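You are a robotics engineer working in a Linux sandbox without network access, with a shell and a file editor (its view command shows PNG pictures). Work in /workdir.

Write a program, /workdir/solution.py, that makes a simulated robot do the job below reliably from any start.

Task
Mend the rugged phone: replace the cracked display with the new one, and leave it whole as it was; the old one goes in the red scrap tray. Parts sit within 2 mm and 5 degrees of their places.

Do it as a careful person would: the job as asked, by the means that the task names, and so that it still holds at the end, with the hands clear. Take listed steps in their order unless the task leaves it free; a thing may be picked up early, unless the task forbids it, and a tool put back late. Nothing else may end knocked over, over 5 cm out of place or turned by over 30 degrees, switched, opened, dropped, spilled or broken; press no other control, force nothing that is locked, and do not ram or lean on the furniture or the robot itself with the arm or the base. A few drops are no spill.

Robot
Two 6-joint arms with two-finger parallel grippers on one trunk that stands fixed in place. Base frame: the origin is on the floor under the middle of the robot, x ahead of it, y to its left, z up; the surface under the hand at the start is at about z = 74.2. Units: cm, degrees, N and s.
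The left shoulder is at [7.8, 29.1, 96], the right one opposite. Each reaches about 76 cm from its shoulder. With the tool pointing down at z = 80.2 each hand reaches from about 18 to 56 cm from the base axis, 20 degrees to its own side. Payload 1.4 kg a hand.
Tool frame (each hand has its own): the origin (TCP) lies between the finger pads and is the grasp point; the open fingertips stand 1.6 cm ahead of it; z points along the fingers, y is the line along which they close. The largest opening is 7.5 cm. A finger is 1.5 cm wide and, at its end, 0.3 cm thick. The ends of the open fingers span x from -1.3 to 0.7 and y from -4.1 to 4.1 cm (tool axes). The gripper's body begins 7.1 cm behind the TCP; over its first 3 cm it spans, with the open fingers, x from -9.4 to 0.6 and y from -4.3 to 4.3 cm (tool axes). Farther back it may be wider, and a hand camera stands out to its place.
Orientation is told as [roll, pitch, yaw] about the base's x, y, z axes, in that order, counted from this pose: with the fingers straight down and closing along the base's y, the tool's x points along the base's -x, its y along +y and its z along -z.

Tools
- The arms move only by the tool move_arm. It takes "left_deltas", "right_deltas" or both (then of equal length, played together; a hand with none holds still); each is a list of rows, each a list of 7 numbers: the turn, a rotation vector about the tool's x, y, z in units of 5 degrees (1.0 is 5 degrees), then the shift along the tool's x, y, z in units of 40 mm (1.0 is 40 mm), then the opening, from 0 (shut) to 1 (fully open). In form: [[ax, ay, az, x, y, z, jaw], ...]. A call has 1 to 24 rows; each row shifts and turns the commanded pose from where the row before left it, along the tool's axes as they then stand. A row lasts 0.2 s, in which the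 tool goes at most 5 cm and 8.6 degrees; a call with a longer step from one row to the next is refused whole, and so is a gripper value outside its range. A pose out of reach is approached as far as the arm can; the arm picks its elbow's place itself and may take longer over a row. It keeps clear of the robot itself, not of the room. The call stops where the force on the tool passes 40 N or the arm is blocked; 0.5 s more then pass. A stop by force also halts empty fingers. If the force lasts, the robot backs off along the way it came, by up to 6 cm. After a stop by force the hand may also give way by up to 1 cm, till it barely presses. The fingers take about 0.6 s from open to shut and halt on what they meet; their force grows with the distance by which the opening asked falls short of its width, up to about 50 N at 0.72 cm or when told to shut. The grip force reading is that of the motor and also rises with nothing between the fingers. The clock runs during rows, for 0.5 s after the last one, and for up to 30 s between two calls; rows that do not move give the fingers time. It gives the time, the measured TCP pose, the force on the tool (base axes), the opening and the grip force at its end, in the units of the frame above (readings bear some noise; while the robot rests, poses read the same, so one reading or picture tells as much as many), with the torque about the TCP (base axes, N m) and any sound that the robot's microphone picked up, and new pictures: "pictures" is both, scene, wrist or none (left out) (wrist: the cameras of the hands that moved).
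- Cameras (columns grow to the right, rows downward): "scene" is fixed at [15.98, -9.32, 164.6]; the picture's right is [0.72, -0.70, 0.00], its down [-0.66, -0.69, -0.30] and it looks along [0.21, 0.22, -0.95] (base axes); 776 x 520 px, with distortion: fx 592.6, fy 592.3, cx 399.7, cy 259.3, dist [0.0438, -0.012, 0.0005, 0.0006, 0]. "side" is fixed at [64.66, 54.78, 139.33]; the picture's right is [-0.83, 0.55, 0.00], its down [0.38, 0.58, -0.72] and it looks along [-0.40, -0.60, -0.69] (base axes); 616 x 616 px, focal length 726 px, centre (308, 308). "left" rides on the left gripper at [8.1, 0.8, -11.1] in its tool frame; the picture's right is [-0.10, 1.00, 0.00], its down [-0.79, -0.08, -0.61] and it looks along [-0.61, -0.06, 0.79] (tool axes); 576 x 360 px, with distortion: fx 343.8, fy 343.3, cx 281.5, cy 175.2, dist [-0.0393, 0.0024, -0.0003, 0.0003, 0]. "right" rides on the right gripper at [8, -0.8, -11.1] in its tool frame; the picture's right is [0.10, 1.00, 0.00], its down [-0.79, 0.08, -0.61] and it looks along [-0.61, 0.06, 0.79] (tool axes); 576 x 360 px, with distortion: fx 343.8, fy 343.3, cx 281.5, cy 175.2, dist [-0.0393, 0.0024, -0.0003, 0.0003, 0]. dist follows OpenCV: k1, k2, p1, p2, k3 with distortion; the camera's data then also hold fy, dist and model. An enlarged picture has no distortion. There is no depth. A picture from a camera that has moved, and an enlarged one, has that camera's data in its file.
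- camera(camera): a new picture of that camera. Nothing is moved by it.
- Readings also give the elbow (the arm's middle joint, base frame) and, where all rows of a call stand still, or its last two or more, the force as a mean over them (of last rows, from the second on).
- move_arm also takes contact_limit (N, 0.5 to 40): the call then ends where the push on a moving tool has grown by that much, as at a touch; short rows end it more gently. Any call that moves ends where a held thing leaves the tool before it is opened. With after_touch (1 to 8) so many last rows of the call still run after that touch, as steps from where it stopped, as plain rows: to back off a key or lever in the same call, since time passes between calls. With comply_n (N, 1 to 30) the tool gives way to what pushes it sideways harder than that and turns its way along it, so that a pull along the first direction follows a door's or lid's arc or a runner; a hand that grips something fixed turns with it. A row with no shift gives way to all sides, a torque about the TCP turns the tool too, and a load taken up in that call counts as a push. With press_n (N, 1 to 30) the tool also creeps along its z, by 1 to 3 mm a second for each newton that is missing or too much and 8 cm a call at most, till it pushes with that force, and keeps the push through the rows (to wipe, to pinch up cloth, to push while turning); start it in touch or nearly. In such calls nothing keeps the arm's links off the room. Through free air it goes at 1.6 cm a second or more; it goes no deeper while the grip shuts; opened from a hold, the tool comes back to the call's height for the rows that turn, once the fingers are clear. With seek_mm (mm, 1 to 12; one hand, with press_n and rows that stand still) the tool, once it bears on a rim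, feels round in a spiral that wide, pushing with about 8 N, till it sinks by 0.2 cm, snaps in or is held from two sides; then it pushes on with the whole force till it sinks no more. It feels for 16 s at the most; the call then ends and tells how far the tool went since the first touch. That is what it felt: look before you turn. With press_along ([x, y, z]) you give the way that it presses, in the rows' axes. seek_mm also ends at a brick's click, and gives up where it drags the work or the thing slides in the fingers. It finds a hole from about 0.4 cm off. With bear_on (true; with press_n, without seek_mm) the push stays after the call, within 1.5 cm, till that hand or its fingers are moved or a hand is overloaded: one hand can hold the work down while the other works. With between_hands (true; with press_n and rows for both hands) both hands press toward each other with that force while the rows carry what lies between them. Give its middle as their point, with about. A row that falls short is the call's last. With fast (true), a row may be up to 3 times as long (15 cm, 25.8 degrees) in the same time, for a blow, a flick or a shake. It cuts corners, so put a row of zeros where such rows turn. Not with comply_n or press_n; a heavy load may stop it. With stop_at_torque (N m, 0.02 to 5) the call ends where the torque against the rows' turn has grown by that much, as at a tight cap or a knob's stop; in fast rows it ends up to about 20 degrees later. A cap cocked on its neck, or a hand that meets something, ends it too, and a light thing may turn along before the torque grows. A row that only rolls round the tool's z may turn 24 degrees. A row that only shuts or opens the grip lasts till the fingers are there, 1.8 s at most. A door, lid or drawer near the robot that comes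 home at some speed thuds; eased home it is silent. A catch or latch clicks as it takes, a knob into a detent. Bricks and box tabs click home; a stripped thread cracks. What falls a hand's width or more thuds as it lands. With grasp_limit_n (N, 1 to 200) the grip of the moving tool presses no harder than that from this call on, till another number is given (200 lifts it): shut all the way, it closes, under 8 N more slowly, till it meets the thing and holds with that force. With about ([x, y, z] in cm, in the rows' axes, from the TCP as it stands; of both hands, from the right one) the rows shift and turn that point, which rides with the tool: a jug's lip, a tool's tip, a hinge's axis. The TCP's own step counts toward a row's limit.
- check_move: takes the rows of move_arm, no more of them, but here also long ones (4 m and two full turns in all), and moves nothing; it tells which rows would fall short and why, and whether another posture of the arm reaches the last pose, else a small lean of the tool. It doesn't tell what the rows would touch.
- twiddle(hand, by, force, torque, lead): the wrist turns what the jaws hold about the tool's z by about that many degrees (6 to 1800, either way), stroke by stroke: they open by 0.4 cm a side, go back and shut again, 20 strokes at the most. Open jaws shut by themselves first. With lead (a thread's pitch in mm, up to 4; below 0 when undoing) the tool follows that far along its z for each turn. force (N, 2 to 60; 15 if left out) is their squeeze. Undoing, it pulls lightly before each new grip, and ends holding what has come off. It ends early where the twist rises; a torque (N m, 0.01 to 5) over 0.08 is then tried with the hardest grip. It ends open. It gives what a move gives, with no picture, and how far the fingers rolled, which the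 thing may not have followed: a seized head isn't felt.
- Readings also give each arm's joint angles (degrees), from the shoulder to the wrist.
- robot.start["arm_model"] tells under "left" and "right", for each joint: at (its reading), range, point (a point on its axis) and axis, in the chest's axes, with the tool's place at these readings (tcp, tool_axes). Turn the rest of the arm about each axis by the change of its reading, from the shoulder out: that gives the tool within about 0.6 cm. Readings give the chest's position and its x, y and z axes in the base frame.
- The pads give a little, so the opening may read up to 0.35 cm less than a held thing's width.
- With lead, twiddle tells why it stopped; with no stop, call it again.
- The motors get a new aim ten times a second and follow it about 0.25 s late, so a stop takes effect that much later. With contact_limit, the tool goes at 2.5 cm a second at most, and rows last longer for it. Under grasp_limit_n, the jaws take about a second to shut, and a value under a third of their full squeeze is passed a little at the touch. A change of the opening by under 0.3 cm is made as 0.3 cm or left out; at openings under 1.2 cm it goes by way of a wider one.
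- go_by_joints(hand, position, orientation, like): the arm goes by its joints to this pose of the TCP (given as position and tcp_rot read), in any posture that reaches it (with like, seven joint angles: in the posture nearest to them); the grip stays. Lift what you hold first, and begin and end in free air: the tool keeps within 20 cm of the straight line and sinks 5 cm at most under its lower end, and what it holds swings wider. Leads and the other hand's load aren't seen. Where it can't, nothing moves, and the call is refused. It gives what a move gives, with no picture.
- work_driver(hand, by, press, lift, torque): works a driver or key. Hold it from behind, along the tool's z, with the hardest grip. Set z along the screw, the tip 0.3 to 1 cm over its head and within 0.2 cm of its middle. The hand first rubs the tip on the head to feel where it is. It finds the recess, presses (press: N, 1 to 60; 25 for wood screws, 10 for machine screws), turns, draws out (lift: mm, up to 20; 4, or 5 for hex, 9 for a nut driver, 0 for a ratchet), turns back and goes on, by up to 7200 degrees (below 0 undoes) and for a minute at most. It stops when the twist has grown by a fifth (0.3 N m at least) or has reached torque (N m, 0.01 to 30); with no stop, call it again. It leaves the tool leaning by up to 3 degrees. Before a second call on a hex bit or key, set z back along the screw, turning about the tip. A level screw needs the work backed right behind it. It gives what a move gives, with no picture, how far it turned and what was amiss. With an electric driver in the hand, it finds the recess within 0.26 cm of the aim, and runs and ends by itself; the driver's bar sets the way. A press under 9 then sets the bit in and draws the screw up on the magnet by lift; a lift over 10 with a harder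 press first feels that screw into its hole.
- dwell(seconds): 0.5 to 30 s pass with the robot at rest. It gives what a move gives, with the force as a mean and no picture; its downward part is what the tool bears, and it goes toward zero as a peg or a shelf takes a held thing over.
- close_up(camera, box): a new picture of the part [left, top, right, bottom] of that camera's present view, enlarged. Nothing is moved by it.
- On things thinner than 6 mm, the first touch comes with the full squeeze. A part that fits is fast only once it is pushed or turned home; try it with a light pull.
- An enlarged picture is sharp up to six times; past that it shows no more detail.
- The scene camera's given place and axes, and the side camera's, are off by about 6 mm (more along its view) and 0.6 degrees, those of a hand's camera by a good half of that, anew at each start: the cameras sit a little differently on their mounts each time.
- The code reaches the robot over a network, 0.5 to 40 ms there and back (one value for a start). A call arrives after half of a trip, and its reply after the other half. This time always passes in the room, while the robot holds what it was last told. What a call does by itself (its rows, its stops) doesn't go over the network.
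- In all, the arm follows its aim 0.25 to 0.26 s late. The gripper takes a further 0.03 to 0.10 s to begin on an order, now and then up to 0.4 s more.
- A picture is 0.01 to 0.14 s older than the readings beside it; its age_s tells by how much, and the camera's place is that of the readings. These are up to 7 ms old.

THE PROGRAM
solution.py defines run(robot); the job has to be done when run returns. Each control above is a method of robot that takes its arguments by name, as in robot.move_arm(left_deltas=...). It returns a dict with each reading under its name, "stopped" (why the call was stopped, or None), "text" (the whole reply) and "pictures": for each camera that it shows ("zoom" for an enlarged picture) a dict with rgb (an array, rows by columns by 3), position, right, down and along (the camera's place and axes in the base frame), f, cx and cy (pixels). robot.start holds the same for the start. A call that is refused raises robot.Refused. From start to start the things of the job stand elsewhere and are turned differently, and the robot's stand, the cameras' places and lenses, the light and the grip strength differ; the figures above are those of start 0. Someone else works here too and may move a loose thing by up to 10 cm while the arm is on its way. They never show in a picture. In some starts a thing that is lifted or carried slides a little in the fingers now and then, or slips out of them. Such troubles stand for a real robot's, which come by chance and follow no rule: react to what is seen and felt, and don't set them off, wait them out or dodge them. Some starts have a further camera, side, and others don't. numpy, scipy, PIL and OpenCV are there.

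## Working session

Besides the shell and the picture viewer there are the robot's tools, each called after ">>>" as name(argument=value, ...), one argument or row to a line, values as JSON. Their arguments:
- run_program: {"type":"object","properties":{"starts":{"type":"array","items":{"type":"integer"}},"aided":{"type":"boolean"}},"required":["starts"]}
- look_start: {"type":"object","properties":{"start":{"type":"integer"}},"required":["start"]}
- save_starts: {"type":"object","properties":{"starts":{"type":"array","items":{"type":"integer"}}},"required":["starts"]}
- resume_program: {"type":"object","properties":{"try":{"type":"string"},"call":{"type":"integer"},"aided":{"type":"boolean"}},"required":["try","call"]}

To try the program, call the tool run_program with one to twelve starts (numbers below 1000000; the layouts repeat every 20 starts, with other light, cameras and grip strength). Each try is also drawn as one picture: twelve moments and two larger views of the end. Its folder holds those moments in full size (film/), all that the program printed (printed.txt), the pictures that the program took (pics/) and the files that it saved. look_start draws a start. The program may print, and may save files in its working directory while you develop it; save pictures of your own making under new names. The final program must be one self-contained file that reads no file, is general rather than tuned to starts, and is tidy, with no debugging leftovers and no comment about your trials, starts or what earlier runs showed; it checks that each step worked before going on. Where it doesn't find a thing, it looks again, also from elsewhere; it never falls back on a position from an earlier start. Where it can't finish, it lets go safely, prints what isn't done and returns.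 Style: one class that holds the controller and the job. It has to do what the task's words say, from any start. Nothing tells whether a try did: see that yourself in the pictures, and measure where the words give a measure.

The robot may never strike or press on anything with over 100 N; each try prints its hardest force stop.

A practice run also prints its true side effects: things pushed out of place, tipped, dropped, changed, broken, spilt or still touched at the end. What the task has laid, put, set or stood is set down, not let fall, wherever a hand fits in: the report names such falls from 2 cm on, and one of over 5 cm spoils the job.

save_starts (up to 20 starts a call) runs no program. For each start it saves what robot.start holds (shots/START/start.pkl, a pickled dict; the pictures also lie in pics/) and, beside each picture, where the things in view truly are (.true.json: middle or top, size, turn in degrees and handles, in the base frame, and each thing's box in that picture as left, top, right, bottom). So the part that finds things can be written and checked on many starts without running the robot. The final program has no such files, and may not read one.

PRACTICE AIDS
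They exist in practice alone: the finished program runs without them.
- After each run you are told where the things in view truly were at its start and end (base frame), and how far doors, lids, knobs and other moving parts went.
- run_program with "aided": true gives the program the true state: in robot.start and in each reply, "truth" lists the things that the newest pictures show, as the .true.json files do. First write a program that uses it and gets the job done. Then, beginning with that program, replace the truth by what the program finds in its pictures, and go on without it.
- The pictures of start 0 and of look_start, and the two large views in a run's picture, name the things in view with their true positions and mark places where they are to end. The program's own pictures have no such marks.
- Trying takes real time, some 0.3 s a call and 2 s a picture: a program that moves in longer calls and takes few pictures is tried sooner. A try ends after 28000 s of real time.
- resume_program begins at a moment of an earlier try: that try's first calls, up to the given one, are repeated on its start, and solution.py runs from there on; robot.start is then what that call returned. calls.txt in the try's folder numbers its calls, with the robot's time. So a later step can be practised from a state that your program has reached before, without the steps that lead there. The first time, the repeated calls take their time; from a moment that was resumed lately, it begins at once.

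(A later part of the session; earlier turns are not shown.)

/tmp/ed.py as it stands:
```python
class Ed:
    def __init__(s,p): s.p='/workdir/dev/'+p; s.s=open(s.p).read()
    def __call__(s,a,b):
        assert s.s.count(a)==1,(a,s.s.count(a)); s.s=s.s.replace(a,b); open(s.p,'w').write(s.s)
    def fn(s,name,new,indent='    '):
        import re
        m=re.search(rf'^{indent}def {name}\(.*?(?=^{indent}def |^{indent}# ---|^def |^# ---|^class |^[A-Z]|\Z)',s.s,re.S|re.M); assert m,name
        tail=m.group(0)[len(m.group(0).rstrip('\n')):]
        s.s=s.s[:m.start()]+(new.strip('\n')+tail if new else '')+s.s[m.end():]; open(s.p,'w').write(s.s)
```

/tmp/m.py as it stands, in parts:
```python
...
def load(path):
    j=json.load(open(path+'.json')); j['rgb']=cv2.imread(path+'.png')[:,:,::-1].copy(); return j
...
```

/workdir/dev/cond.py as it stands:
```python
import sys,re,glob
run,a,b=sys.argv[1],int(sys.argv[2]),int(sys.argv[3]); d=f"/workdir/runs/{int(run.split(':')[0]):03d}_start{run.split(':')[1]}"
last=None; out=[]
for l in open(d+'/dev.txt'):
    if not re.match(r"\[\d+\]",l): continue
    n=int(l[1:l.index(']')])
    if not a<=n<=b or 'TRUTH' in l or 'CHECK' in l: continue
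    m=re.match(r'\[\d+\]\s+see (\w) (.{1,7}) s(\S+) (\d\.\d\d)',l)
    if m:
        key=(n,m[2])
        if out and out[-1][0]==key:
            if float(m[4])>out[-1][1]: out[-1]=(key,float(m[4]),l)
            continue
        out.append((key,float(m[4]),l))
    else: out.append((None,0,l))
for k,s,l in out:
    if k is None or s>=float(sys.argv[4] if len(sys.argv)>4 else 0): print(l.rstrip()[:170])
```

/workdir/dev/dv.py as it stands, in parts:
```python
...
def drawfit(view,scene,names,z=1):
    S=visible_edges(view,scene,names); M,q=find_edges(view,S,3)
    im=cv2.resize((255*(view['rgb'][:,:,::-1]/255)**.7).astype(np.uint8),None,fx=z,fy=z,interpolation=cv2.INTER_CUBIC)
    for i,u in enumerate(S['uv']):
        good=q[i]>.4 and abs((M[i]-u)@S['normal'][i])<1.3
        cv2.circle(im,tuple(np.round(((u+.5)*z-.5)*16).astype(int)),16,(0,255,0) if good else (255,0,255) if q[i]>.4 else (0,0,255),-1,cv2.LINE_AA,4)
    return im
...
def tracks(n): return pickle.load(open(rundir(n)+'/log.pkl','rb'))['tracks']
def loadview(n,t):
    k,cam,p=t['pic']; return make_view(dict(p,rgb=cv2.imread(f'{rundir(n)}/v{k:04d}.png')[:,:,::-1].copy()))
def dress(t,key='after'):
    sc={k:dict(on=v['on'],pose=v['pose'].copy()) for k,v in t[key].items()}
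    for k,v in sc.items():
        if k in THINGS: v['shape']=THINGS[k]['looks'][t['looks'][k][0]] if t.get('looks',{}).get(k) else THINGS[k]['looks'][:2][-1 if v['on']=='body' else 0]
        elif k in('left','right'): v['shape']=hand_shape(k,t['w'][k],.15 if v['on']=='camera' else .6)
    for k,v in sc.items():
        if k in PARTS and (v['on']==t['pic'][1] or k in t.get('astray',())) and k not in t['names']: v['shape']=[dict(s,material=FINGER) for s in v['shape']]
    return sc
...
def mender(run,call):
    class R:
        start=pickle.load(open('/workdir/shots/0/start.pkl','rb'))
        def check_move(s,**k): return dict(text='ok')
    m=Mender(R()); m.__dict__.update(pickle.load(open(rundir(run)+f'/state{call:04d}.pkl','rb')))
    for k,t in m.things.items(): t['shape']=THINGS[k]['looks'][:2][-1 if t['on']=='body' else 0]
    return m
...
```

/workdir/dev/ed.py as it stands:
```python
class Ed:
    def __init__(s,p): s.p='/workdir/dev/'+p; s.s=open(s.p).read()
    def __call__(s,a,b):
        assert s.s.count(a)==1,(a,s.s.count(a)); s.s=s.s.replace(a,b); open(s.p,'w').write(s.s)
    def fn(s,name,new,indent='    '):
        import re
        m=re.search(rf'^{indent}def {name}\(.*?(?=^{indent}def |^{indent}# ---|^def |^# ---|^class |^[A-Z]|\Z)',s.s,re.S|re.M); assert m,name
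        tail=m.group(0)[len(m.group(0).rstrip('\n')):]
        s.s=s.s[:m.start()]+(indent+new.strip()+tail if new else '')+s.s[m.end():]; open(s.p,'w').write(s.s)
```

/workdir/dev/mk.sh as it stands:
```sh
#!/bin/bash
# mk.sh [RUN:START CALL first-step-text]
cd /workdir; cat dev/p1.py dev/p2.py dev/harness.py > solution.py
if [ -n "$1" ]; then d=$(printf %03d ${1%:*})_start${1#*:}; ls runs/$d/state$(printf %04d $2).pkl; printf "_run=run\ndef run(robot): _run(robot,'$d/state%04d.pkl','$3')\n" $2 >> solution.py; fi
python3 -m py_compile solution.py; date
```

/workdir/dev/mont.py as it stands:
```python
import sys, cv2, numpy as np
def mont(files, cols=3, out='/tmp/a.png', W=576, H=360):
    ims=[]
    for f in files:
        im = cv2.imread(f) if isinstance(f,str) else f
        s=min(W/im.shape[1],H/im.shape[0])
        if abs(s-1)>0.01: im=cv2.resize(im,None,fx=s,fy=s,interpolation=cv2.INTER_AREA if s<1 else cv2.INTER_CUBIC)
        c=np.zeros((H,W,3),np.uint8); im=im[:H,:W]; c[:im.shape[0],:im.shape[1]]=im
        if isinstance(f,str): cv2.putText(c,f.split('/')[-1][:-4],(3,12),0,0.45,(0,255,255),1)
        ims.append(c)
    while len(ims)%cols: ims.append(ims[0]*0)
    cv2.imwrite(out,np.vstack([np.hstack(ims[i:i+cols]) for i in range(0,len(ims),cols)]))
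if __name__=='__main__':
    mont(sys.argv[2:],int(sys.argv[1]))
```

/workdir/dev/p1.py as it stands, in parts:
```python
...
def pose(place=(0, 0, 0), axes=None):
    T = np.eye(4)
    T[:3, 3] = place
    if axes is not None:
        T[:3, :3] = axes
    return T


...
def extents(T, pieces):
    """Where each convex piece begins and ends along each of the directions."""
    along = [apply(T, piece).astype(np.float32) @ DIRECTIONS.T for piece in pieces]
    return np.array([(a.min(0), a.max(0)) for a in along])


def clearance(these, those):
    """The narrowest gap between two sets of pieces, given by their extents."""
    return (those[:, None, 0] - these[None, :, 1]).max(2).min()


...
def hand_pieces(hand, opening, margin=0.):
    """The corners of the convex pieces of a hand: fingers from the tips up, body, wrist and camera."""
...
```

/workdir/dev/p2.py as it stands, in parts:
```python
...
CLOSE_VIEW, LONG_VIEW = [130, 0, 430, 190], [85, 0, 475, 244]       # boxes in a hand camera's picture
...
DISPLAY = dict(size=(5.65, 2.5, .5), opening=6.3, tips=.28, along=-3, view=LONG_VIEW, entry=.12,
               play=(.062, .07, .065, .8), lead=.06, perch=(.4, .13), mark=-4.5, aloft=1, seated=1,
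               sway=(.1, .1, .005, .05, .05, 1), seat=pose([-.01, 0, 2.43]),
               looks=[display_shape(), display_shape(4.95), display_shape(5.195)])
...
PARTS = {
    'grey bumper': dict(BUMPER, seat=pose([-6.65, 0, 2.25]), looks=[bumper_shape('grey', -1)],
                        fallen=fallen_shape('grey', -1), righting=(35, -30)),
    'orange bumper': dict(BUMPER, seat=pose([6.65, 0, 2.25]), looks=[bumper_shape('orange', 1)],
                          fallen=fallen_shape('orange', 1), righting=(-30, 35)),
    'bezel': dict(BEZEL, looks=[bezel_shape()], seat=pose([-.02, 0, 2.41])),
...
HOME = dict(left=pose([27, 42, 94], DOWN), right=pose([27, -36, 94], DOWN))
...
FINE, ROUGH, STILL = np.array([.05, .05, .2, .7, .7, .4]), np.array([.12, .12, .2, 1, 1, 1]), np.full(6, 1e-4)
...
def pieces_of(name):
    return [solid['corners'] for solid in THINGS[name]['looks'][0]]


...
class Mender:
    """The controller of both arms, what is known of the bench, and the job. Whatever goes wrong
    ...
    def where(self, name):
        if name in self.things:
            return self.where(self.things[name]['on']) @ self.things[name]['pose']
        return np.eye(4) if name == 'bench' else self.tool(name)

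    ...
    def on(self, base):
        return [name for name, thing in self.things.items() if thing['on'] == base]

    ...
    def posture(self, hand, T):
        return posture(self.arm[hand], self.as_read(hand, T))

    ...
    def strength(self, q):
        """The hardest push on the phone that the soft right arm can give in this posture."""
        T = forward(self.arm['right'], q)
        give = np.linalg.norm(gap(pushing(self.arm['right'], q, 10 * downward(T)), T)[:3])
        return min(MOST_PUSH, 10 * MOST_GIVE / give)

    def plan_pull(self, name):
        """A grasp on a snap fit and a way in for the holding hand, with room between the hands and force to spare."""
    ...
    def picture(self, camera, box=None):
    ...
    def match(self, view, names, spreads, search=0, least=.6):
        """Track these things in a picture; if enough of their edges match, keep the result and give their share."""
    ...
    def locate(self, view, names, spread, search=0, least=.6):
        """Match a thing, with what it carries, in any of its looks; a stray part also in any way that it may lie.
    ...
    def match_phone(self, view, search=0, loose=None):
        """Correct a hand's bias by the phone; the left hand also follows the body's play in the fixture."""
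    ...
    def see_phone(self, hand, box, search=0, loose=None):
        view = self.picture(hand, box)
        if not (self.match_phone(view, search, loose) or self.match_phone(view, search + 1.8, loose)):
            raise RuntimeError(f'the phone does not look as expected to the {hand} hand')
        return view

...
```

View /tmp/a.png

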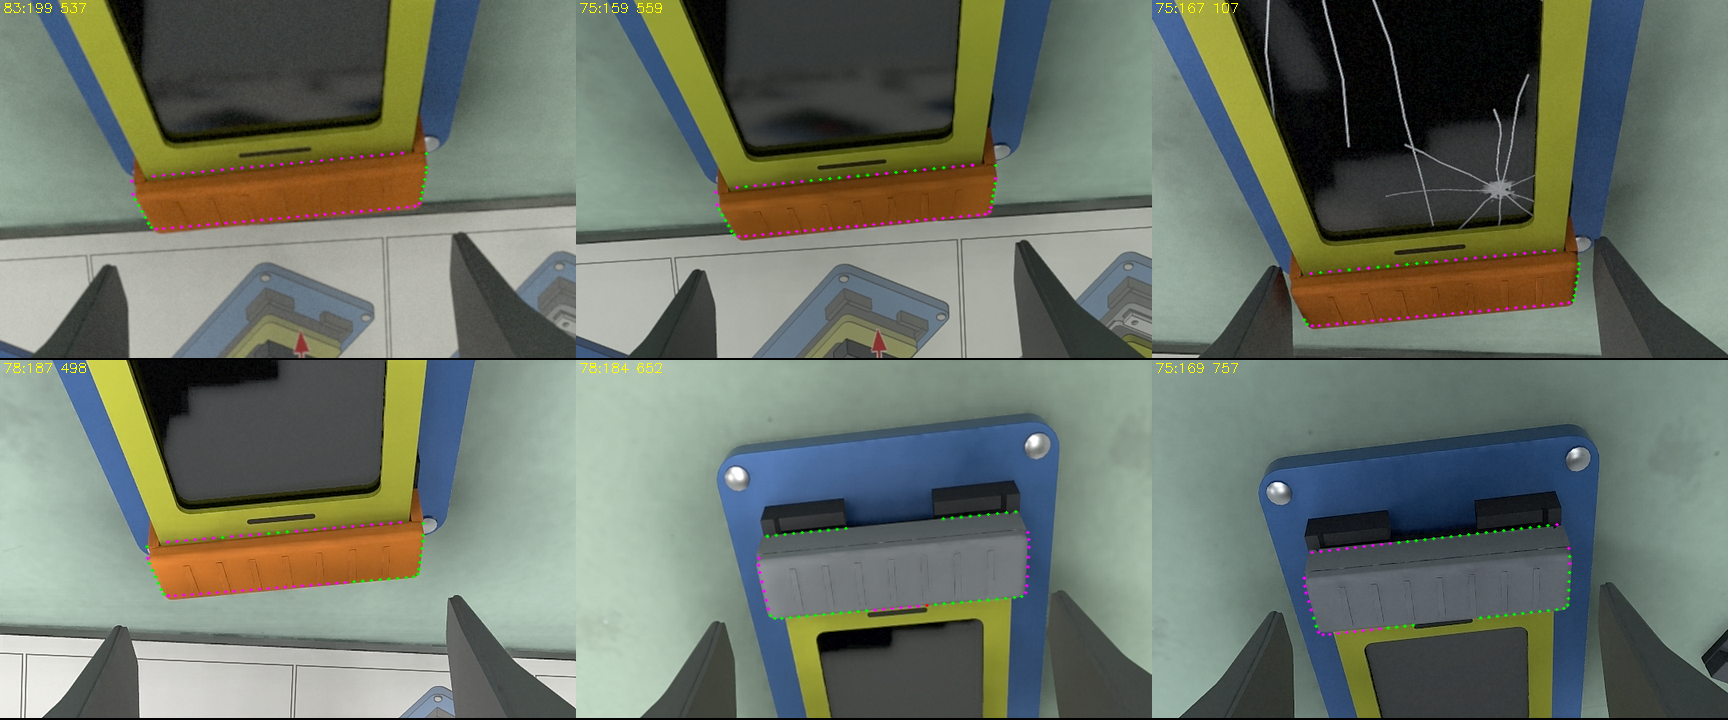

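```bash
cd /workdir/dev; cat > e64.py <<'E'
from ed import Ed
e=Ed('p2.py')
e("""            if min(apart, room) < 0:
                return value - 20
""","""            if min(apart, room, clearance(holder[2], seated)) < 0:
                return value - 20
""")
e("""        pulled = extents(part, [np.r_[piece, piece + [0, 0, .7]] for piece in pieces_of(name)])
""","""        seated, pulled = (extents(part, [np.r_[piece, piece + [0, 0, up]] for piece in pieces_of(name)])
                          for up in (0, .7))
""")
e("""        view = self.see_phone('left', LONG_VIEW, .6)
        return self.match(view, ['body'] + self.on('body'), dict(body=STILL), least=.75)
""","""        view = self.picture('left', LONG_VIEW)
        return self.match_phone(view, .6) and self.match(view, ['body'] + self.on('body'), dict(body=STILL), least=.75)
""")
e("""# sway                  how far off it may lie on the phone
""","""# sway, faint           how far off it may lie on the phone, and how small a share of its edges may show there
""")
e("""               sway=(.1, .1, .005, .05, .05, 1), seat=pose([-.01, 0, 2.43]),
""","""               sway=(.1, .1, .005, .05, .05, 1), faint=.3, seat=pose([-.01, 0, 2.43]),
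""")
e("dict(DISPLAY, tips=.25)","dict(DISPLAY, tips=.25, faint=.2)")
e("self.locate(view, [name], STILL, least=.4)","self.locate(view, [name], STILL, least=PARTS[name].get('faint', .4))")
E
PYTHONPATH=. python3 e64.py; cd ..; awk 'length>120{print FILENAME": "FNR}' dev/p1.py dev/p2.py; cat > /tmp/q7.py <<'E'
import sys; sys.path.insert(0,'/workdir/dev')
import dv
from dv import *
import re,glob
import scipy.optimize as so
seen=set()
for d in sorted(glob.glob('/workdir/runs/083_*')+glob.glob('/workdir/runs/078_*')+glob.glob('/workdir/runs/076_*'),reverse=True):
    s=int(d.split('start')[1]); run=f"{int(d[14:17])}:{s}"
    if s%20 in seen or s%20 not in map(int,sys.argv[1:]): continue
    seen.add(s%20)
    txt=open(d+'/dev.txt').read()
    for name in ('grey bumper','orange bumper','bezel'):
        call=int(re.search(r'\[(\d+)\] =====.* '+name+' t=',txt).group(1))
        m=mender(run,call); m.attempt=0
        res=[]
        def de(*a,**k):
            r=so.differential_evolution(*a,**k); res.append((round(float(-r.fun),2),r.x.round(1))); return r
        dv.differential_evolution=de
        try:
            g,w=m.plan_pull(name); q=m.posture('right',w[2]); b=max(res,key=lambda r:r[0])
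            print(run,'L',s%20,name[:6],'at',g[0,3].round(1),'S',round(m.strength(q),1),'clear',round(float(clearance(extents(w[2],hand_pieces('right',0)),extents(m.where(name),pieces_of(name)))),2),b[0],b[1],len(res),flush=True)
        except RuntimeError as e: print(run,name,e,res)
E
(python3 /tmp/q7.py 0 1 3 7 8 10 12 > /tmp/o1 &  python3 /tmp/q7.py 11 13 14 15 17 19 9 > /tmp/o2; wait); sleep 5; cat /tmp/o1 /tmp/o2
```

```text
83:203 L 3 grey b at -0.3 S 13.0 clear 5.06 6.35 [  17.    -0.1    1.    99.6   62.  -104.7] 4
83:203 L 3 orange at 0.0 S 8.8 clear 2.51 7.94 [  0.3   2.9   0.4  36.7  52.5 -94.4] 2
83:203 L 3 bezel at 6.0 S 9.1 clear 0.6 6.31 [ 0.1  2.1  0.4 53.9 52.1 99.4] 8
83:201 L 1 grey b at -0.5 S 13.0 clear 4.58 8.26 [ 30.2  -0.5   0.8  94.5  61.2 -99.9] 2
83:201 L 1 orange at -0.2 S 10.9 clear 4.0 7.97 [  16.4    1.     0.3   48.8   56.5 -109.3] 2
83:201 L 1 bezel at -6.5 S 13.0 clear 0.66 7.02 [  30.8   -0.1    0.5  106.9   37.5 -109.9] 4
83:200 L 0 grey b at -0.3 S 13.0 clear 4.68 6.12 [  16.9   -0.4    0.5   99.7   59.  -110.5] 4
83:200 L 0 orange at 0.0 S 8.4 clear 1.64 7.97 [ 1.5  3.5  0.4 73.4 66.5 71.3] 2
83:200 L 0 bezel at 5.9 S 10.9 clear 0.52 6.29 [  7.1   1.1   0.4  37.5  41.3 -94. ] 8
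83:192 L 12 grey b at -0.5 S 11.1 clear 3.85 8.07 [ 30.7  -1.3   0.6  95.9  68.2 -92.9] 2
83:192 L 12 orange at -0.2 S 7.0 clear 2.72 7.18 [13.3  2.4  0.4 74.3 63.  86.3] 2
83:192 L 12 bezel at 5.8 S 7.8 clear 0.54 5.35 [ 12.    1.7   0.4  31.   47.6 -84.8] 12
78:190 L 10 grey b at -0.5 S 13.0 clear 4.48 8.26 [  30.8   -0.6    0.5   95.1   60.4 -102.4] 2
78:190 L 10 orange at -0.2 S 8.7 clear 2.55 7.83 [12.2  2.6  0.4 74.9 66.2 85.1] 2
78:190 L 10 bezel at -6.5 S 13.0 clear 0.7 6.87 [  30.4   -0.3    1.   105.7   41.2 -108.8] 4
78:188 L 8 grey b at -0.3 S 12.5 clear 4.65 6.48 [  19.    -0.5    0.6   99.8   60.  -108.9] 4
78:188 L 8 orange at 0.0 S 8.1 clear 1.71 7.84 [ 0.4  3.4  0.4 76.3 56.2 85. ] 2
78:188 L 8 bezel at 6.0 S 8.4 clear 0.6 6.49 [ 0.1  2.9  0.5 61.9 51.5 98.7] 8
78:187 L 7 grey b at -0.5 S 13.0 clear 4.6 8.26 [  30.5   -0.5    0.4   95.3   60.6 -100.4] 2
78:187 L 7 orange at -0.3 S 8.6 clear 4.39 7.22 [  21.3    1.     0.3   41.3   54.4 -108.5] 2
78:187 L 7 bezel at -6.5 S 13.0 clear 0.6 6.88 [ 30.9   0.4   0.6  97.4  50.1 -92.5] 4
83:199 L 19 grey b at -0.5 S 13.0 clear 4.83 8.26 [  30.2   -0.3    1.    97.8   57.6 -102.9] 2
83:199 L 19 orange at -0.3 S 10.3 clear 4.61 7.58 [  21.1    1.1    0.4   39.3   53.6 -105.8] 2
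83:199 L 19 bezel at -6.5 S 13.0 clear 0.69 7.13 [  30.1    0.1    0.4  109.1   35.5 -111.6] 4
83:197 L 17 grey b at -0.5 S 13.0 clear 3.33 8.26 [  30.4   -1.8    0.4  104.7   57.1 -107.7] 2
83:197 L 17 orange at -0.0 S 8.3 clear 2.58 7.76 [  2.9   2.8   0.3  36.5  52.1 -96. ] 2
83:197 L 17 bezel at -6.5 S 13.0 clear 0.84 6.55 [  30.1    0.3    1.1   97.7   42.  -100.2] 4
83:195 L 15 grey b at -0.3 S 13.0 clear 5.1 6.98 [  19.    -0.     0.7   97.2   60.9 -103. ] 2
83:195 L 15 orange at 0.0 S 10.2 clear 2.86 8.26 [   1.1    2.3    0.3   43.4   50.9 -100.9] 2
83:195 L 15 bezel at 6.0 S 12.7 clear 0.57 6.36 [   3.3    0.4    0.9   45.9   37.  -103.6] 8
83:194 L 14 grey b at -0.5 S 12.7 clear 4.74 8.26 [  29.2   -0.4    0.6   96.5   58.3 -105.1] 2
83:194 L 14 orange at -0.0 S 8.0 clear 1.9 7.78 [ 3.4  3.2  0.4 74.9 66.6 72.8] 2
83:194 L 14 bezel at -6.5 S 13.0 clear 0.64 6.87 [  30.7    0.1    0.7  103.    43.7 -102.9] 4
83:193 L 13 grey b at -0.5 S 10.5 clear 3.5 7.9 [ 30.7  -1.6   0.4 100.5  66.8 -95.9] 2
83:193 L 13 orange at 0.0 S 7.0 clear 1.62 7.48 [ 2.4  3.5  0.4 73.6 60.5 82.9] 2
83:193 L 13 bezel at 6.0 S 9.3 clear 0.45 6.27 [ 0.1  0.2  0.3 23.8 58.  86.5] 8
83:191 L 11 grey b at -0.5 S 12.8 clear 4.69 8.26 [  29.3   -0.4    0.6   93.8   60.1 -102.4] 2
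83:191 L 11 orange at -0.1 S 8.1 clear 1.97 7.79 [ 7.1  3.1  0.4 74.5 63.7 83.5] 2
83:191 L 11 bezel at -6.5 S 13.0 clear 0.67 6.8 [  30.9   -0.2    0.9  104.9   42.5 -106.7] 8
78:209 L 9 grey b at -0.3 S 12.5 clear 4.8 6.4 [  17.    -0.3    0.6  101.1   61.6 -106.1] 4
78:209 L 9 orange at 0.0 S 8.0 clear 1.66 7.83 [ 1.2  3.5  0.4 74.8 58.9 85.4] 2
78:209 L 9 bezel at 6.0 S 8.5 clear 0.56 6.3 [ 0.   2.2  0.3 56.2 52.  99.7] 8
```

```bash
cd /workdir/dev; sed -i 's/if min(apart, room, clearance(holder\[2\], seated)) < 0:/if min(apart, room, clearance(holder[2], seated) - .3) < 0:/' p2.py; cd ..; dev/mk.sh; cat >> solution.py <<'E'
_st=Mender.steps
Mender.steps=lambda m:_st(m)[:8]
E
python3 -m py_compile solution.py; tail -3 solution.py
```

```text
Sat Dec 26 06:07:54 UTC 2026
    Mender.steps=lambda m:[s for s in _steps(m) if len(s)<3 or s[2] in HOME or any(w in s[0] for w in words)]
_st=Mender.steps
Mender.steps=lambda m:_st(m)[:8]
```

>>> run_program(
  starts=[192,172,152,132,112,92],
  aided=true,
)

```text
start 192: the program ran to its end; ended at 401 s after 211 calls; force stops 0; side effects: none; picture: runs/084_start192/film.png
truly, at the start (base frame, cm): rugged phone body middle [48.0, 14.5, 76.3], turned -90.0 degrees; new display middle [35.9, 26.8, 75.5], turned -120.0 degrees; phone bezel middle [48.0, 14.5, 77.0], turned -90.0 degrees; orange bumper middle [54.6, 14.5, 77.1], turned -90.0 degrees; grey bumper middle [41.3, 14.5, 77.1], turned -90.0 degrees; cracked display middle [48.0, 14.5, 76.8], turned -90.0 degrees; scrap top [48.0, -8.0, 74.6], turned -90.0 degrees; screen rest middle [35.9, 26.8, 74.7], turned -123.0 degrees; red scrap tray middle [48.0, -8.0, 75.4], turned -90.0 degrees; purple cloth middle [46.8, -33.2,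 75.5], its own corners [[50.0, -26.5, 74.2], [43.8, -31.9, 74.1], [41.2, -43.6, 74.1], [57.6, -32.1, 74.1]], 25% lying open
truly, at the end (base frame, cm): rugged phone body middle [48.0, 14.6, 76.3], turned -90.0 degrees; new display middle [35.9, 26.8, 75.5], turned -120.0 degrees; display bracket middle [54.0, 14.6, 76.9], turned -90.0 degrees; display bracket middle [42.1, 14.6, 76.9], turned -90.0 degrees; phone bezel middle [49.6, 33.1, 74.5], turned -90.0 degrees; orange bumper middle [33.0, 13.7, 74.9], turned -90.0 degrees; grey bumper middle [36.3, 4.6, 74.9], turned -90.0 degrees; cracked display middle [48.1, 14.6, 76.8], turned -90.0 degrees; scrap top [48.0, -8.0, 74.6], turned -90.0 degrees; screen rest middle [35.9, 26.8, 74.7], turned -123.0 degrees; purple cloth middle [46.8, -33.2, 75.5], its own corners [[50.0, -26.5, 74.2], [43.8, -31.9, 74.1], [41.2, -43.6, 74.1], [57.6, -32.1, 74.1]], 25% lying open; red scrap tray middle [48.0, -8.0, 75.4], turned -90.0 degrees
0 ok ; 6 ok ; 10 right ok ; 16 left ok ; 23 ok ; 37 grey bumper ok ; 92 orange bumper ok ; 143 bezel ok ; 206 ok ; The phone is mended.
calls 211 t 401.3

start 172: the program ran to its end; ended at 384 s after 210 calls; force stops 0; side effects: none; picture: runs/084_start172/film.png
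truly, at the start (base frame, cm): rugged phone body middle [48.0, 14.5, 76.3], turned -90.0 degrees; new display middle [35.9, 26.8, 75.5], turned -120.0 degrees; phone bezel middle [48.0, 14.5, 77.0], turned -90.0 degrees; orange bumper middle [54.6, 14.5, 77.1], turned -90.0 degrees; grey bumper middle [41.4, 14.5, 77.1], turned -90.0 degrees; cracked display middle [48.0, 14.5, 76.8], turned -90.0 degrees; scrap top [48.0, -8.0, 74.6], turned -90.0 degrees; screen rest middle [35.9, 26.8, 74.7], turned -123.0 degrees; red scrap tray middle [48.0, -8.0, 75.4], turned -90.0 degrees; purple cloth middle [46.8, -33.2, 75.5], its own corners [[50.0, -26.5, 74.2], [43.7, -31.9, 74.1], [41.2, -43.6, 74.1], [57.6, -32.1, 74.1]], 25% lying open; leaflet middle [75.4, 14.7, 87.5], turned -109.0 degrees
truly, at the end (base frame, cm): rugged phone body middle [48.0, 14.5, 76.3], turned -90.0 degrees; new display middle [35.9, 26.8, 75.5], turned -120.0 degrees; display bracket middle [54.0, 14.5, 76.9], turned -90.0 degrees; display bracket middle [42.1, 14.5, 76.9], turned -90.0 degrees; phone bezel middle [48.2, 38.3, 74.5], turned -90.0 degrees; orange bumper middle [52.8, 27.5, 74.9], turned -90.0 degrees; grey bumper middle [36.6, 38.0, 74.9], turned -90.0 degrees; cracked display middle [48.1, 14.6, 76.8], turned -90.0 degrees; scrap top [48.0, -8.0, 74.6], turned -90.0 degrees; screen rest middle [35.9, 26.8, 74.7], turned -123.0 degrees; purple cloth middle [46.8, -33.2, 75.5], its own corners [[50.0, -26.5, 74.2], [43.7, -31.9, 74.1], [41.2, -43.6, 74.1], [57.6, -32.1, 74.1]], 25% lying open; red scrap tray middle [48.0, -8.0, 75.4], turned -90.0 degrees
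0 ok ; 6 ok ; 10 right ok ; 16 left ok ; 23 ok ; 37 grey bumper ok ; 88 orange bumper ok ; 137 bezel ok ; 205 ok ; The phone is mended.
calls 210 t 384.0

start 152: the program ran to its end; ended at 411 s after 218 calls; force stops 0; side effects: none; picture: runs/084_start152/film.png
truly, at the start (base frame, cm): rugged phone body middle [48.0, 14.5, 76.3], turned -90.0 degrees; new display middle [35.9, 26.8, 75.5], turned -120.0 degrees; phone bezel middle [48.0, 14.5, 77.0], turned -90.0 degrees; orange bumper middle [54.6, 14.5, 77.1], turned -90.0 degrees; grey bumper middle [41.3, 14.5, 77.1], turned -90.0 degrees; cracked display middle [48.0, 14.5, 76.8], turned -90.0 degrees; scrap top [48.0, -8.0, 74.6], turned -90.0 degrees; screen rest middle [35.9, 26.8, 74.7], turned -123.0 degrees; red scrap tray middle [48.0, -8.0, 75.4], turned -90.0 degrees; purple cloth middle [46.8, -33.2, 75.5], its own corners [[50.0, -26.5, 74.2], [43.8, -31.9, 74.1], [41.2, -43.6, 74.1], [57.6, -32.1, 74.1]], 25% lying open
truly, at the end (base frame, cm): rugged phone body middle [48.0, 14.6, 76.3], turned -90.0 degrees; new display middle [35.9, 26.8, 75.5], turned -120.0 degrees; display bracket middle [54.0, 14.6, 76.9], turned -90.0 degrees; display bracket middle [42.0, 14.6, 76.9], turned -90.0 degrees; phone bezel middle [48.5, 38.5, 74.5], turned -90.0 degrees; orange bumper middle [53.1, 27.8, 74.9], turned -90.0 degrees; grey bumper middle [36.8, 38.2, 74.9], turned -90.0 degrees; cracked display middle [48.0, 14.6, 76.8], turned -90.0 degrees; scrap top [48.0, -8.0, 74.6], turned -90.0 degrees; screen rest middle [35.9, 26.8, 74.7], turned -123.0 degrees; purple cloth middle [46.8, -33.2, 75.5], its own corners [[50.0, -26.5, 74.2], [43.8, -31.9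, 74.1], [41.2, -43.6, 74.1], [57.6, -32.1, 74.1]], 25% lying open; red scrap tray middle [48.0, -8.0, 75.4], turned -90.0 degrees
0 ok ; 6 ok ; 10 right ok ; 16 left ok ; 23 ok ; 37 grey bumper ok ; 91 orange bumper ok ; 145 bezel ok ; 213 ok ; The phone is mended.
calls 218 t 410.8

start 132: the program ran to its end; ended at 386 s after 205 calls; force stops 0; side effects: none; picture: runs/084_start132/film.png
truly, at the start (base frame, cm): rugged phone body middle [48.0, 14.5, 76.3], turned -90.0 degrees; new display middle [35.9, 26.8, 75.5], turned -120.0 degrees; phone bezel middle [48.0, 14.5, 77.0], turned -90.0 degrees; orange bumper middle [54.6, 14.5, 77.1], turned -90.0 degrees; grey bumper middle [41.4, 14.5, 77.1], turned -90.0 degrees; cracked display middle [48.0, 14.5, 76.8], turned -90.0 degrees; scrap top [48.0, -8.0, 74.6], turned -90.0 degrees; screen rest middle [35.9, 26.8, 74.7], turned -123.0 degrees; red scrap tray middle [48.0, -8.0, 75.4], turned -90.0 degrees; purple cloth middle [46.8, -33.2, 75.5], its own corners [[50.0, -26.5, 74.2], [43.7, -31.9, 74.1], [41.2, -43.6, 74.1], [57.6, -32.1, 74.1]], 25% lying open; leaflet middle [75.4, 14.7, 87.5], turned -109.0 degrees
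truly, at the end (base frame, cm): rugged phone body middle [48.0, 14.5, 76.3], turned -90.0 degrees; new display middle [35.9, 26.8, 75.5], turned -120.0 degrees; display bracket middle [54.0, 14.6, 76.9], turned -90.0 degrees; display bracket middle [42.0, 14.6, 76.9], turned -90.0 degrees; phone bezel middle [48.5, 38.2, 74.5], turned -89.0 degrees; orange bumper middle [53.0, 27.4, 74.9], turned -90.0 degrees; grey bumper middle [36.9, 38.0, 74.9], turned -90.0 degrees; cracked display middle [48.1, 14.6, 76.8], turned -90.0 degrees; scrap top [48.0, -8.0, 74.6], turned -90.0 degrees; screen rest middle [35.9, 26.8, 74.7], turned -123.0 degrees; purple cloth middle [46.8, -33.2, 75.5], its own corners [[50.0, -26.5, 74.2], [43.7, -31.9, 74.1], [41.2, -43.6, 74.1], [57.6, -32.1, 74.1]], 25% lying open; red scrap tray middle [48.0, -8.0, 75.4], turned -90.0 degrees
0 ok ; 6 ok ; 10 right ok ; 16 left ok ; 23 ok ; 37 grey bumper ok ; 90 orange bumper ok ; 137 bezel ok ; 200 ok ; The phone is mended.
calls 205 t 386.4

start 112: the program ran to its end; ended at 390 s after 204 calls; force stops 0; side effects: none; picture: runs/084_start112/film.png
truly, at the start (base frame, cm): rugged phone body middle [48.0, 14.5, 76.3], turned -90.0 degrees; new display middle [35.9, 26.8, 75.5], turned -120.0 degrees; phone bezel middle [48.0, 14.5, 77.0], turned -90.0 degrees; orange bumper middle [54.6, 14.5, 77.1], turned -90.0 degrees; grey bumper middle [41.4, 14.5, 77.1], turned -90.0 degrees; cracked display middle [48.0, 14.5, 76.8], turned -90.0 degrees; scrap top [48.0, -8.0, 74.6], turned -90.0 degrees; screen rest middle [35.9, 26.8, 74.7], turned -123.0 degrees; red scrap tray middle [48.0, -8.0, 75.4], turned -90.0 degrees; purple cloth middle [46.8, -33.2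, 75.5], its own corners [[50.0, -26.5, 74.2], [43.7, -31.9, 74.1], [41.2, -43.6, 74.1], [57.6, -32.1, 74.1]], 25% lying open
truly, at the end (base frame, cm): rugged phone body middle [48.0, 14.5, 76.3], turned -90.0 degrees; new display middle [35.9, 26.8, 75.5], turned -120.0 degrees; display bracket middle [54.0, 14.5, 76.9], turned -90.0 degrees; display bracket middle [42.0, 14.5, 76.9], turned -90.0 degrees; phone bezel middle [48.1, 37.9, 74.5], turned -90.0 degrees; orange bumper middle [51.8, 26.9, 74.9], turned -90.0 degrees; grey bumper middle [36.5, 37.8, 74.9], turned -90.0 degrees; cracked display middle [48.1, 14.5, 76.8], turned -90.0 degrees; scrap top [48.0, -8.0, 74.6], turned -90.0 degrees; purple cloth middle [46.8, -33.2, 75.5], its own corners [[50.0, -26.5, 74.2], [43.7, -31.9, 74.1], [41.2, -43.6, 74.1], [57.6, -32.1, 74.1]], 25% lying open; red scrap tray middle [48.0, -8.0, 75.4], turned -90.0 degrees
0 ok ; 6 ok ; 10 right ok ; 16 left ok ; 23 ok ; 37 grey bumper ok ; 89 orange bumper ok ; 138 bezel ok ; 199 ok ; The phone is mended.
calls 204 t 390.3

start 92: the program ran to its end; ended at 399 s after 209 calls; force stops 0; side effects: none; picture: runs/084_start92/film.png
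truly, at the start (base frame, cm): rugged phone body middle [48.0, 14.5, 76.3], turned -90.0 degrees; new display middle [35.9, 26.8, 75.5], turned -120.0 degrees; phone bezel middle [48.0, 14.5, 77.0], turned -90.0 degrees; orange bumper middle [54.6, 14.5, 77.1], turned -90.0 degrees; grey bumper middle [41.3, 14.5, 77.1], turned -90.0 degrees; cracked display middle [48.0, 14.5, 76.8], turned -90.0 degrees; scrap top [48.0, -8.0, 74.6], turned -90.0 degrees; screen rest middle [35.9, 26.8, 74.7], turned -123.0 degrees; red scrap tray middle [48.0, -8.0, 75.4], turned -90.0 degrees; purple cloth middle [46.8, -33.2, 75.5], its own corners [[50.0, -26.5, 74.2], [43.8, -31.9, 74.1], [41.2, -43.6, 74.1], [57.6, -32.1, 74.1]], 25% lying open; leaflet middle [75.4, 14.7, 87.5], turned -109.0 degrees
truly, at the end (base frame, cm): rugged phone body middle [48.0, 14.5, 76.3], turned -90.0 degrees; new display middle [35.9, 26.8, 75.5], turned -120.0 degrees; display bracket middle [54.0, 14.5, 76.9], turned -90.0 degrees; display bracket middle [42.1, 14.6, 76.9], turned -90.0 degrees; phone bezel middle [49.5, 36.7, 74.5], turned -90.0 degrees; orange bumper middle [51.7, 26.1, 74.9], turned -90.0 degrees; grey bumper middle [36.3, 4.5, 74.9], turned -90.0 degrees; cracked display middle [48.1, 14.6, 76.8], turned -90.0 degrees; scrap top [48.0, -8.0, 74.6], turned -90.0 degrees; screen rest middle [35.9, 26.8, 74.7], turned -123.0 degrees; purple cloth middle [46.8, -33.2, 75.5], its own corners [[50.0, -26.5, 74.2], [43.8, -31.9, 74.1], [41.2, -43.6, 74.1], [57.6, -32.1, 74.1]], 25% lying open; red scrap tray middle [48.0, -8.0, 75.4], turned -90.0 degrees
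0 ok ; 6 ok ; 10 right ok ; 16 left ok ; 23 ok ; 37 grey bumper ok ; 90 orange bumper ok ; 143 bezel ok ; 204 ok ; The phone is mended.
calls 209 t 399.0
```

```bash
cd /workdir; grep -hE "plan_pull bezel|hold_down|CHECK" runs/084_*/dev.txt | grep -vE "CHECK" | cut -c1-140 | awk '/plan_pull bezel/{p=$0} /hold_down/{n++; if(n%3==0){print p; print $0}}'; cat > /tmp/q8.py <<'E'
import sys; sys.path.insert(0,'/workdir/dev')
from dv import *
import glob,collections
S=collections.defaultdict(list)
for d in sorted(glob.glob('/workdir/runs/07[568]_*')+glob.glob('/workdir/runs/08[34]_*')):
    T=pickle.load(open(d+'/log.pkl','rb'))['tracks']
    by=collections.defaultdict(list)
    for t in T:
        n=t['names'][0]; on=t['before'][n]['on']
        if n in t['astray']: continue
        if n=='fixture': kind=('phone',t['pic'][1],'far' if t['search']>3 else '')
        elif on=='bench': kind=(n,'bench',t['pic'][1])
        elif on in HOME and t['spreads'][n][0]>.01 and t['search'] in(.4,1.2): kind=(n,'hold')
        else: continue
        by[kind,t['pic'][0]].append(t['r'])
    for (k,c),r in by.items(): S[k].append((round(float(max(r)),2),f"{int(d[14:17])}:{d.split('start')[1]}",c))
for k,v in sorted(S.items()):
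    v.sort(); print(k,len(v),'med',v[len(v)//2][0],' '.join(f'{a}({b}@{c})' for a,b,c in v[:8]))
E
python3 /tmp/q8.py
```

```text
[154]   plan_pull bezel at 5.8 lean 12 hold 1.8 strength 7.7 q [ 45.  58.  83.  -8. 101.  93.] apart 0.9
[180]   hold_down tip [2.18 0.61 2.9 ] want [1.76 0.32 2.95] F [1.7, 1.8, 5.8]
[153]   plan_pull bezel at 5.9 lean 11 hold 1.6 strength 8.1 q [44. 55. 87. -8. 98. 95.] apart 0.8
[180]   hold_down tip [1.95 0.86 2.91] want [1.55 0.53 2.95] F [0.9, 0.8, 5.2]
[161]   plan_pull bezel at 5.9 lean 11 hold 1.4 strength 8.2 q [44. 55. 86. -5. 98. 97.] apart 0.9
[195]   hold_down tip [1.7  0.7  2.93] want [1.43 0.4  2.95] F [-4.1, -4.9, 3.5]
[153]   plan_pull bezel at 5.8 lean 12 hold 1.6 strength 8.1 q [44. 56. 85. -5. 99. 96.] apart 0.9
[187]   hold_down tip [2.07 0.77 3.04] want [1.56 0.32 2.95] F [-4.0, -4.5, 3.7]
[159]   plan_pull bezel at 5.8 lean 12 hold 1.3 strength 8.2 q [44. 55. 89. -8. 98. 95.] apart 0.9
[188]   hold_down tip [1.8  0.82 2.9 ] want [1.26 0.41 2.95] F [0.8, 0.0, 4.9]
[159]   plan_pull bezel at 5.8 lean 12 hold 1.5 strength 7.9 q [44. 58. 82. -5. 99. 94.] apart 0.8
[186]   hold_down tip [1.98 0.84 2.93] want [1.43 0.4  2.95] F [0.2, -0.7, 5.6]
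('bezel', 'bench', 'left') 231 med 0.99 0.0(78:180@413) 0.89(78:182@438) 0.9(75:162@442) 0.96(75:169@509) 0.97(75:169@203) 0.97(76:170@615) 0.98(75:159@478) 0.98(75:159@484)
('bezel', 'hold') 55 med 1.0 0.77(83:193@530) 0.9(78:182@442) 0.91(75:162@447) 0.98(76:170@690) 0.98(76:174@514) 0.98(76:176@475) 0.98(83:196@438) 0.99(75:163@430)
('cracked display', 'bench', 'left') 8 med 0.9 0.81(76:168@295) 0.84(76:172@284) 0.84(83:192@495) 0.85(78:188@277) 0.9(75:169@287) 0.95(76:173@301) 0.96(76:189@411) 0.97(83:193@304)
('cracked display', 'bench', 'right') 39 med 0.87 0.82(83:191@420) 0.83(78:180@289) 0.83(78:184@322) 0.83(78:186@272) 0.84(75:163@297) 0.84(75:164@285) 0.84(75:165@285) 0.84(78:190@333)
('far bracket', 'bench', 'left') 229 med 1.0 0.0(75:166@335) 0.0(76:173@368) 0.0(76:198@333) 0.0(78:185@338) 0.28(76:189@588) 0.41(78:209@537) 0.62(83:199@358) 0.64(83:199@330)
('far bracket', 'hold') 48 med 0.99 0.72(83:199@370) 0.76(75:159@407) 0.82(75:167@355) 0.82(78:187@348) 0.84(76:172@398) 0.88(76:179@368) 0.91(76:174@399) 0.93(75:147@355)
('grey bumper', 'bench', 'left') 227 med 0.9 0.0(76:171@505) 0.0(76:177@688) 0.0(76:179@578) 0.0(83:195@562) 0.71(76:189@1247) 0.72(76:173@86) 0.72(76:189@1089) 0.74(75:165@477)
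('grey bumper', 'hold') 53 med 0.73 0.31(78:183@874) 0.51(78:183@902) 0.55(78:183@929) 0.56(76:173@655) 0.58(76:189@930) 0.6(75:159@579) 0.6(75:166@551) 0.6(78:186@601)
('near bracket', 'bench', 'left') 212 med 1.0 0.0(78:186@371) 0.29(76:189@690) 0.31(76:198@477) 0.9(78:180@383) 0.92(76:175@227) 0.92(76:175@392) 0.93(76:172@225) 0.93(76:174@433)
('near bracket', 'hold') 50 med 1.0 0.88(83:195@392) 0.96(76:175@396) 0.96(83:201@446) 0.97(78:180@387) 0.98(76:173@502) 0.98(76:174@461) 0.98(76:177@557) 0.98(78:186@451)
('new display', 'bench', 'left') 163 med 0.93 0.74(76:177@315) 0.75(75:164@306) 0.77(75:164@303) 0.77(76:189@532) 0.78(78:209@307) 0.79(76:177@376) 0.79(76:189@422) 0.8(76:177@380)
('new display', 'bench', 'scene') 55 med 0.99 0.04(76:168@10) 0.87(83:201@10) 0.91(83:191@10) 0.92(75:159@10) 0.93(78:218@10) 0.94(78:184@10) 0.94(78:188@10) 0.94(84:112@10)
('new display', 'hold') 51 med 0.95 0.74(78:184@340) 0.78(76:189@426) 0.8(76:177@385) 0.81(75:164@310) 0.82(76:179@291) 0.83(75:147@299) 0.84(78:187@302) 0.88(76:177@320)
('orange bumper', 'bench', 'left') 207 med 1.0 0.0(78:183@775) 0.0(83:201@517) 0.59(76:179@493) 0.6(83:199@512) 0.61(75:159@532) 0.79(76:179@547) 0.82(76:179@534) 0.84(83:193@664)
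('orange bumper', 'hold') 48 med 0.86 0.66(78:182@490) 0.68(78:187@478) 0.7(75:147@509) 0.72(83:202@467) 0.73(75:161@494) 0.73(76:179@552) 0.73(83:192@728) 0.74(75:162@523)
('phone', 'left', '') 3304 med 0.96 0.0(76:170@641) 0.0(76:170@649) 0.0(76:170@653) 0.0(76:172@317) 0.0(76:172@319) 0.0(76:172@322) 0.0(76:172@325) 0.0(76:173@390)
('phone', 'left', 'far') 54 med 0.96 0.88(83:196@23) 0.91(83:193@23) 0.93(76:175@23) 0.93(78:209@24) 0.93(84:92@23) 0.94(75:166@23) 0.94(75:169@24) 0.94(75:178@23)
('phone', 'right', '') 316 med 0.92 0.62(76:198@43) 0.78(83:197@154) 0.79(76:174@300) 0.79(76:174@320) 0.79(76:174@327) 0.79(78:190@202) 0.79(83:191@288) 0.8(76:174@261)
('phone', 'right', 'far') 209 med 0.94 0.75(76:174@282) 0.77(75:178@98) 0.82(75:165@259) 0.82(78:183@267) 0.83(75:160@300) 0.83(78:180@261) 0.83(78:218@276) 0.83(84:112@45)
('phone', 'scene', '') 54 med 0.92 0.84(75:178@6) 0.84(76:173@6) 0.85(78:180@6) 0.85(78:218@6) 0.86(76:174@6) 0.87(76:175@6) 0.87(78:182@6) 0.87(78:184@6)
('tray', 'bench', 'left') 9 med 0.92 0.74(78:209@283) 0.87(78:188@268) 0.89(76:168@287) 0.92(75:169@278) 0.92(83:192@486) 0.96(76:172@275) 0.98(76:189@403) 0.99(76:173@292)
('tray', 'bench', 'right') 39 med 0.92 0.82(75:167@276) 0.83(78:180@281) 0.84(78:187@278) 0.87(75:178@280) 0.88(75:147@276) 0.88(83:197@282) 0.89(83:200@279) 0.9(75:165@277)
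('tray', 'bench', 'scene') 54 med 0.92 0.68(76:168@8) 0.78(75:159@8) 0.79(76:173@8) 0.8(83:196@8) 0.8(84:152@8) 0.81(83:197@8) 0.82(78:187@8) 0.84(75:167@8)
```

```bash
cd /workdir; cat > /tmp/q9.py <<'E'
import sys; sys.path.insert(0,'/workdir/dev')
from dv import *
cases=[('83:199',358,'far'),('83:199',330,'far'),('83:199',512,'ora'),('76:179',493,'ora'),('78:183',874,'grey'),('78:183',902,'grey'),('76:173',655,'grey'),('78:186',601,'grey'),('76:198',43,'fix')]
ims=[]
for n,c,k in cases:
    ts=[t for t in tracks(n) if t['pic'][0]==c and t['names'][0].startswith(k)]
    t=max(ts,key=lambda t:t['r']); im=drawfit(loadview(n,t),dress(t),t['names'],1); cv2.putText(im,f'{n} {c} {t["r"]:.2f}',(3,12),0,.45,(0,255,255),1); ims.append(im)
mont(ims,3,W=576,H=360)
E
rm -f /tmp/a.png; python3 /tmp/q9.py;  python3 dev/cond.py 78:183 860 935 | cut -c1-170
```

```text
[862]    see l grey bu s2 0.85 grey [ 0.13  0.04 -0.07  0.01  0.    0.25]
[864]    see l grey bu s0.6 0.95 grey [-0.02  0.09 -0.07 -0.   -0.   -0.16]
[869]    see l grey bu s0 0.91 grey [ 0.1   0.1   0.04 -0.    0.    0.1 ]
[872]   grasp grey bumper w=6.32 lean 5 held [ 0.04  0.   -0.04 -0.4  -0.27 -0.  ]
[874]    see l grey bu s1.2 0.31 grey [ 0.05 -0.   -0.01 -0.04  0.17  0.06]
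[874] TROUBLE in measure_hold the grey bumper does not show clearly in the hand
[887]    see l grey bu s1.3 0.87 grey [ 0.08  0.   -0.03  0.    0.    0.05]
[887]   lay grey bumper [44.4  26.8  74.2   0.36] -> [43.7  26.89 74.17  0.45]
[891]    see l grey bu s2 0.87 grey [-0.14  0.1  -0.03  0.    0.    0.21]
[893]    see l grey bu s0.6 0.87 grey [ 0.    0.04 -0.04 -0.    0.    0.01]
[898]    see l grey bu s0 0.93 grey [ 0.05 -0.06  0.    0.    0.   -0.16]
[900]   grasp grey bumper w=6.32 lean 0 held [ 0.02  0.   -0.06 -0.06 -0.12  0.  ]
[902]    see l grey bu s0.4 0.51 grey [ 0.02  0.    0.02  0.05  0.01 -0.07]
[902] TROUBLE in measure_hold the grey bumper does not show clearly in the hand
[915]    see l grey bu s1.3 0.84 grey [-0.07  0.01 -0.    0.    0.01 -0.08]
[915]   lay grey bumper [42.6  29.8  74.2   0.36] -> [41.92 29.8  74.2   0.36]
[919]    see l grey bu s2 0.90 grey [-0.01 -0.03 -0.    0.    0.01 -0.37]
[921]    see l grey bu s0.6 0.90 grey [-0.01  0.03 -0.08 -0.01  0.    0.4 ]
[925]    see l grey bu s0 0.90 grey [ 0.1  -0.    0.    0.    0.   -0.34]
[927]   grasp grey bumper w=6.32 lean 0 held [-0.06  0.   -0.11 -0.07 -0.1   0.  ]
[929]    see l grey bu s1.2 0.55 grey [ 0.07 -0.   -0.05  0.01 -0.29  0.02]
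[929]   measure_hold grey bumper [ 0.04 -0.    2.21]
[932]    see l fixture s1.5 0.99 slack[ 0.01  0.23  0.16  0.07 -0.17  0.13]
[932]    see l grey bu s0 0.96
```

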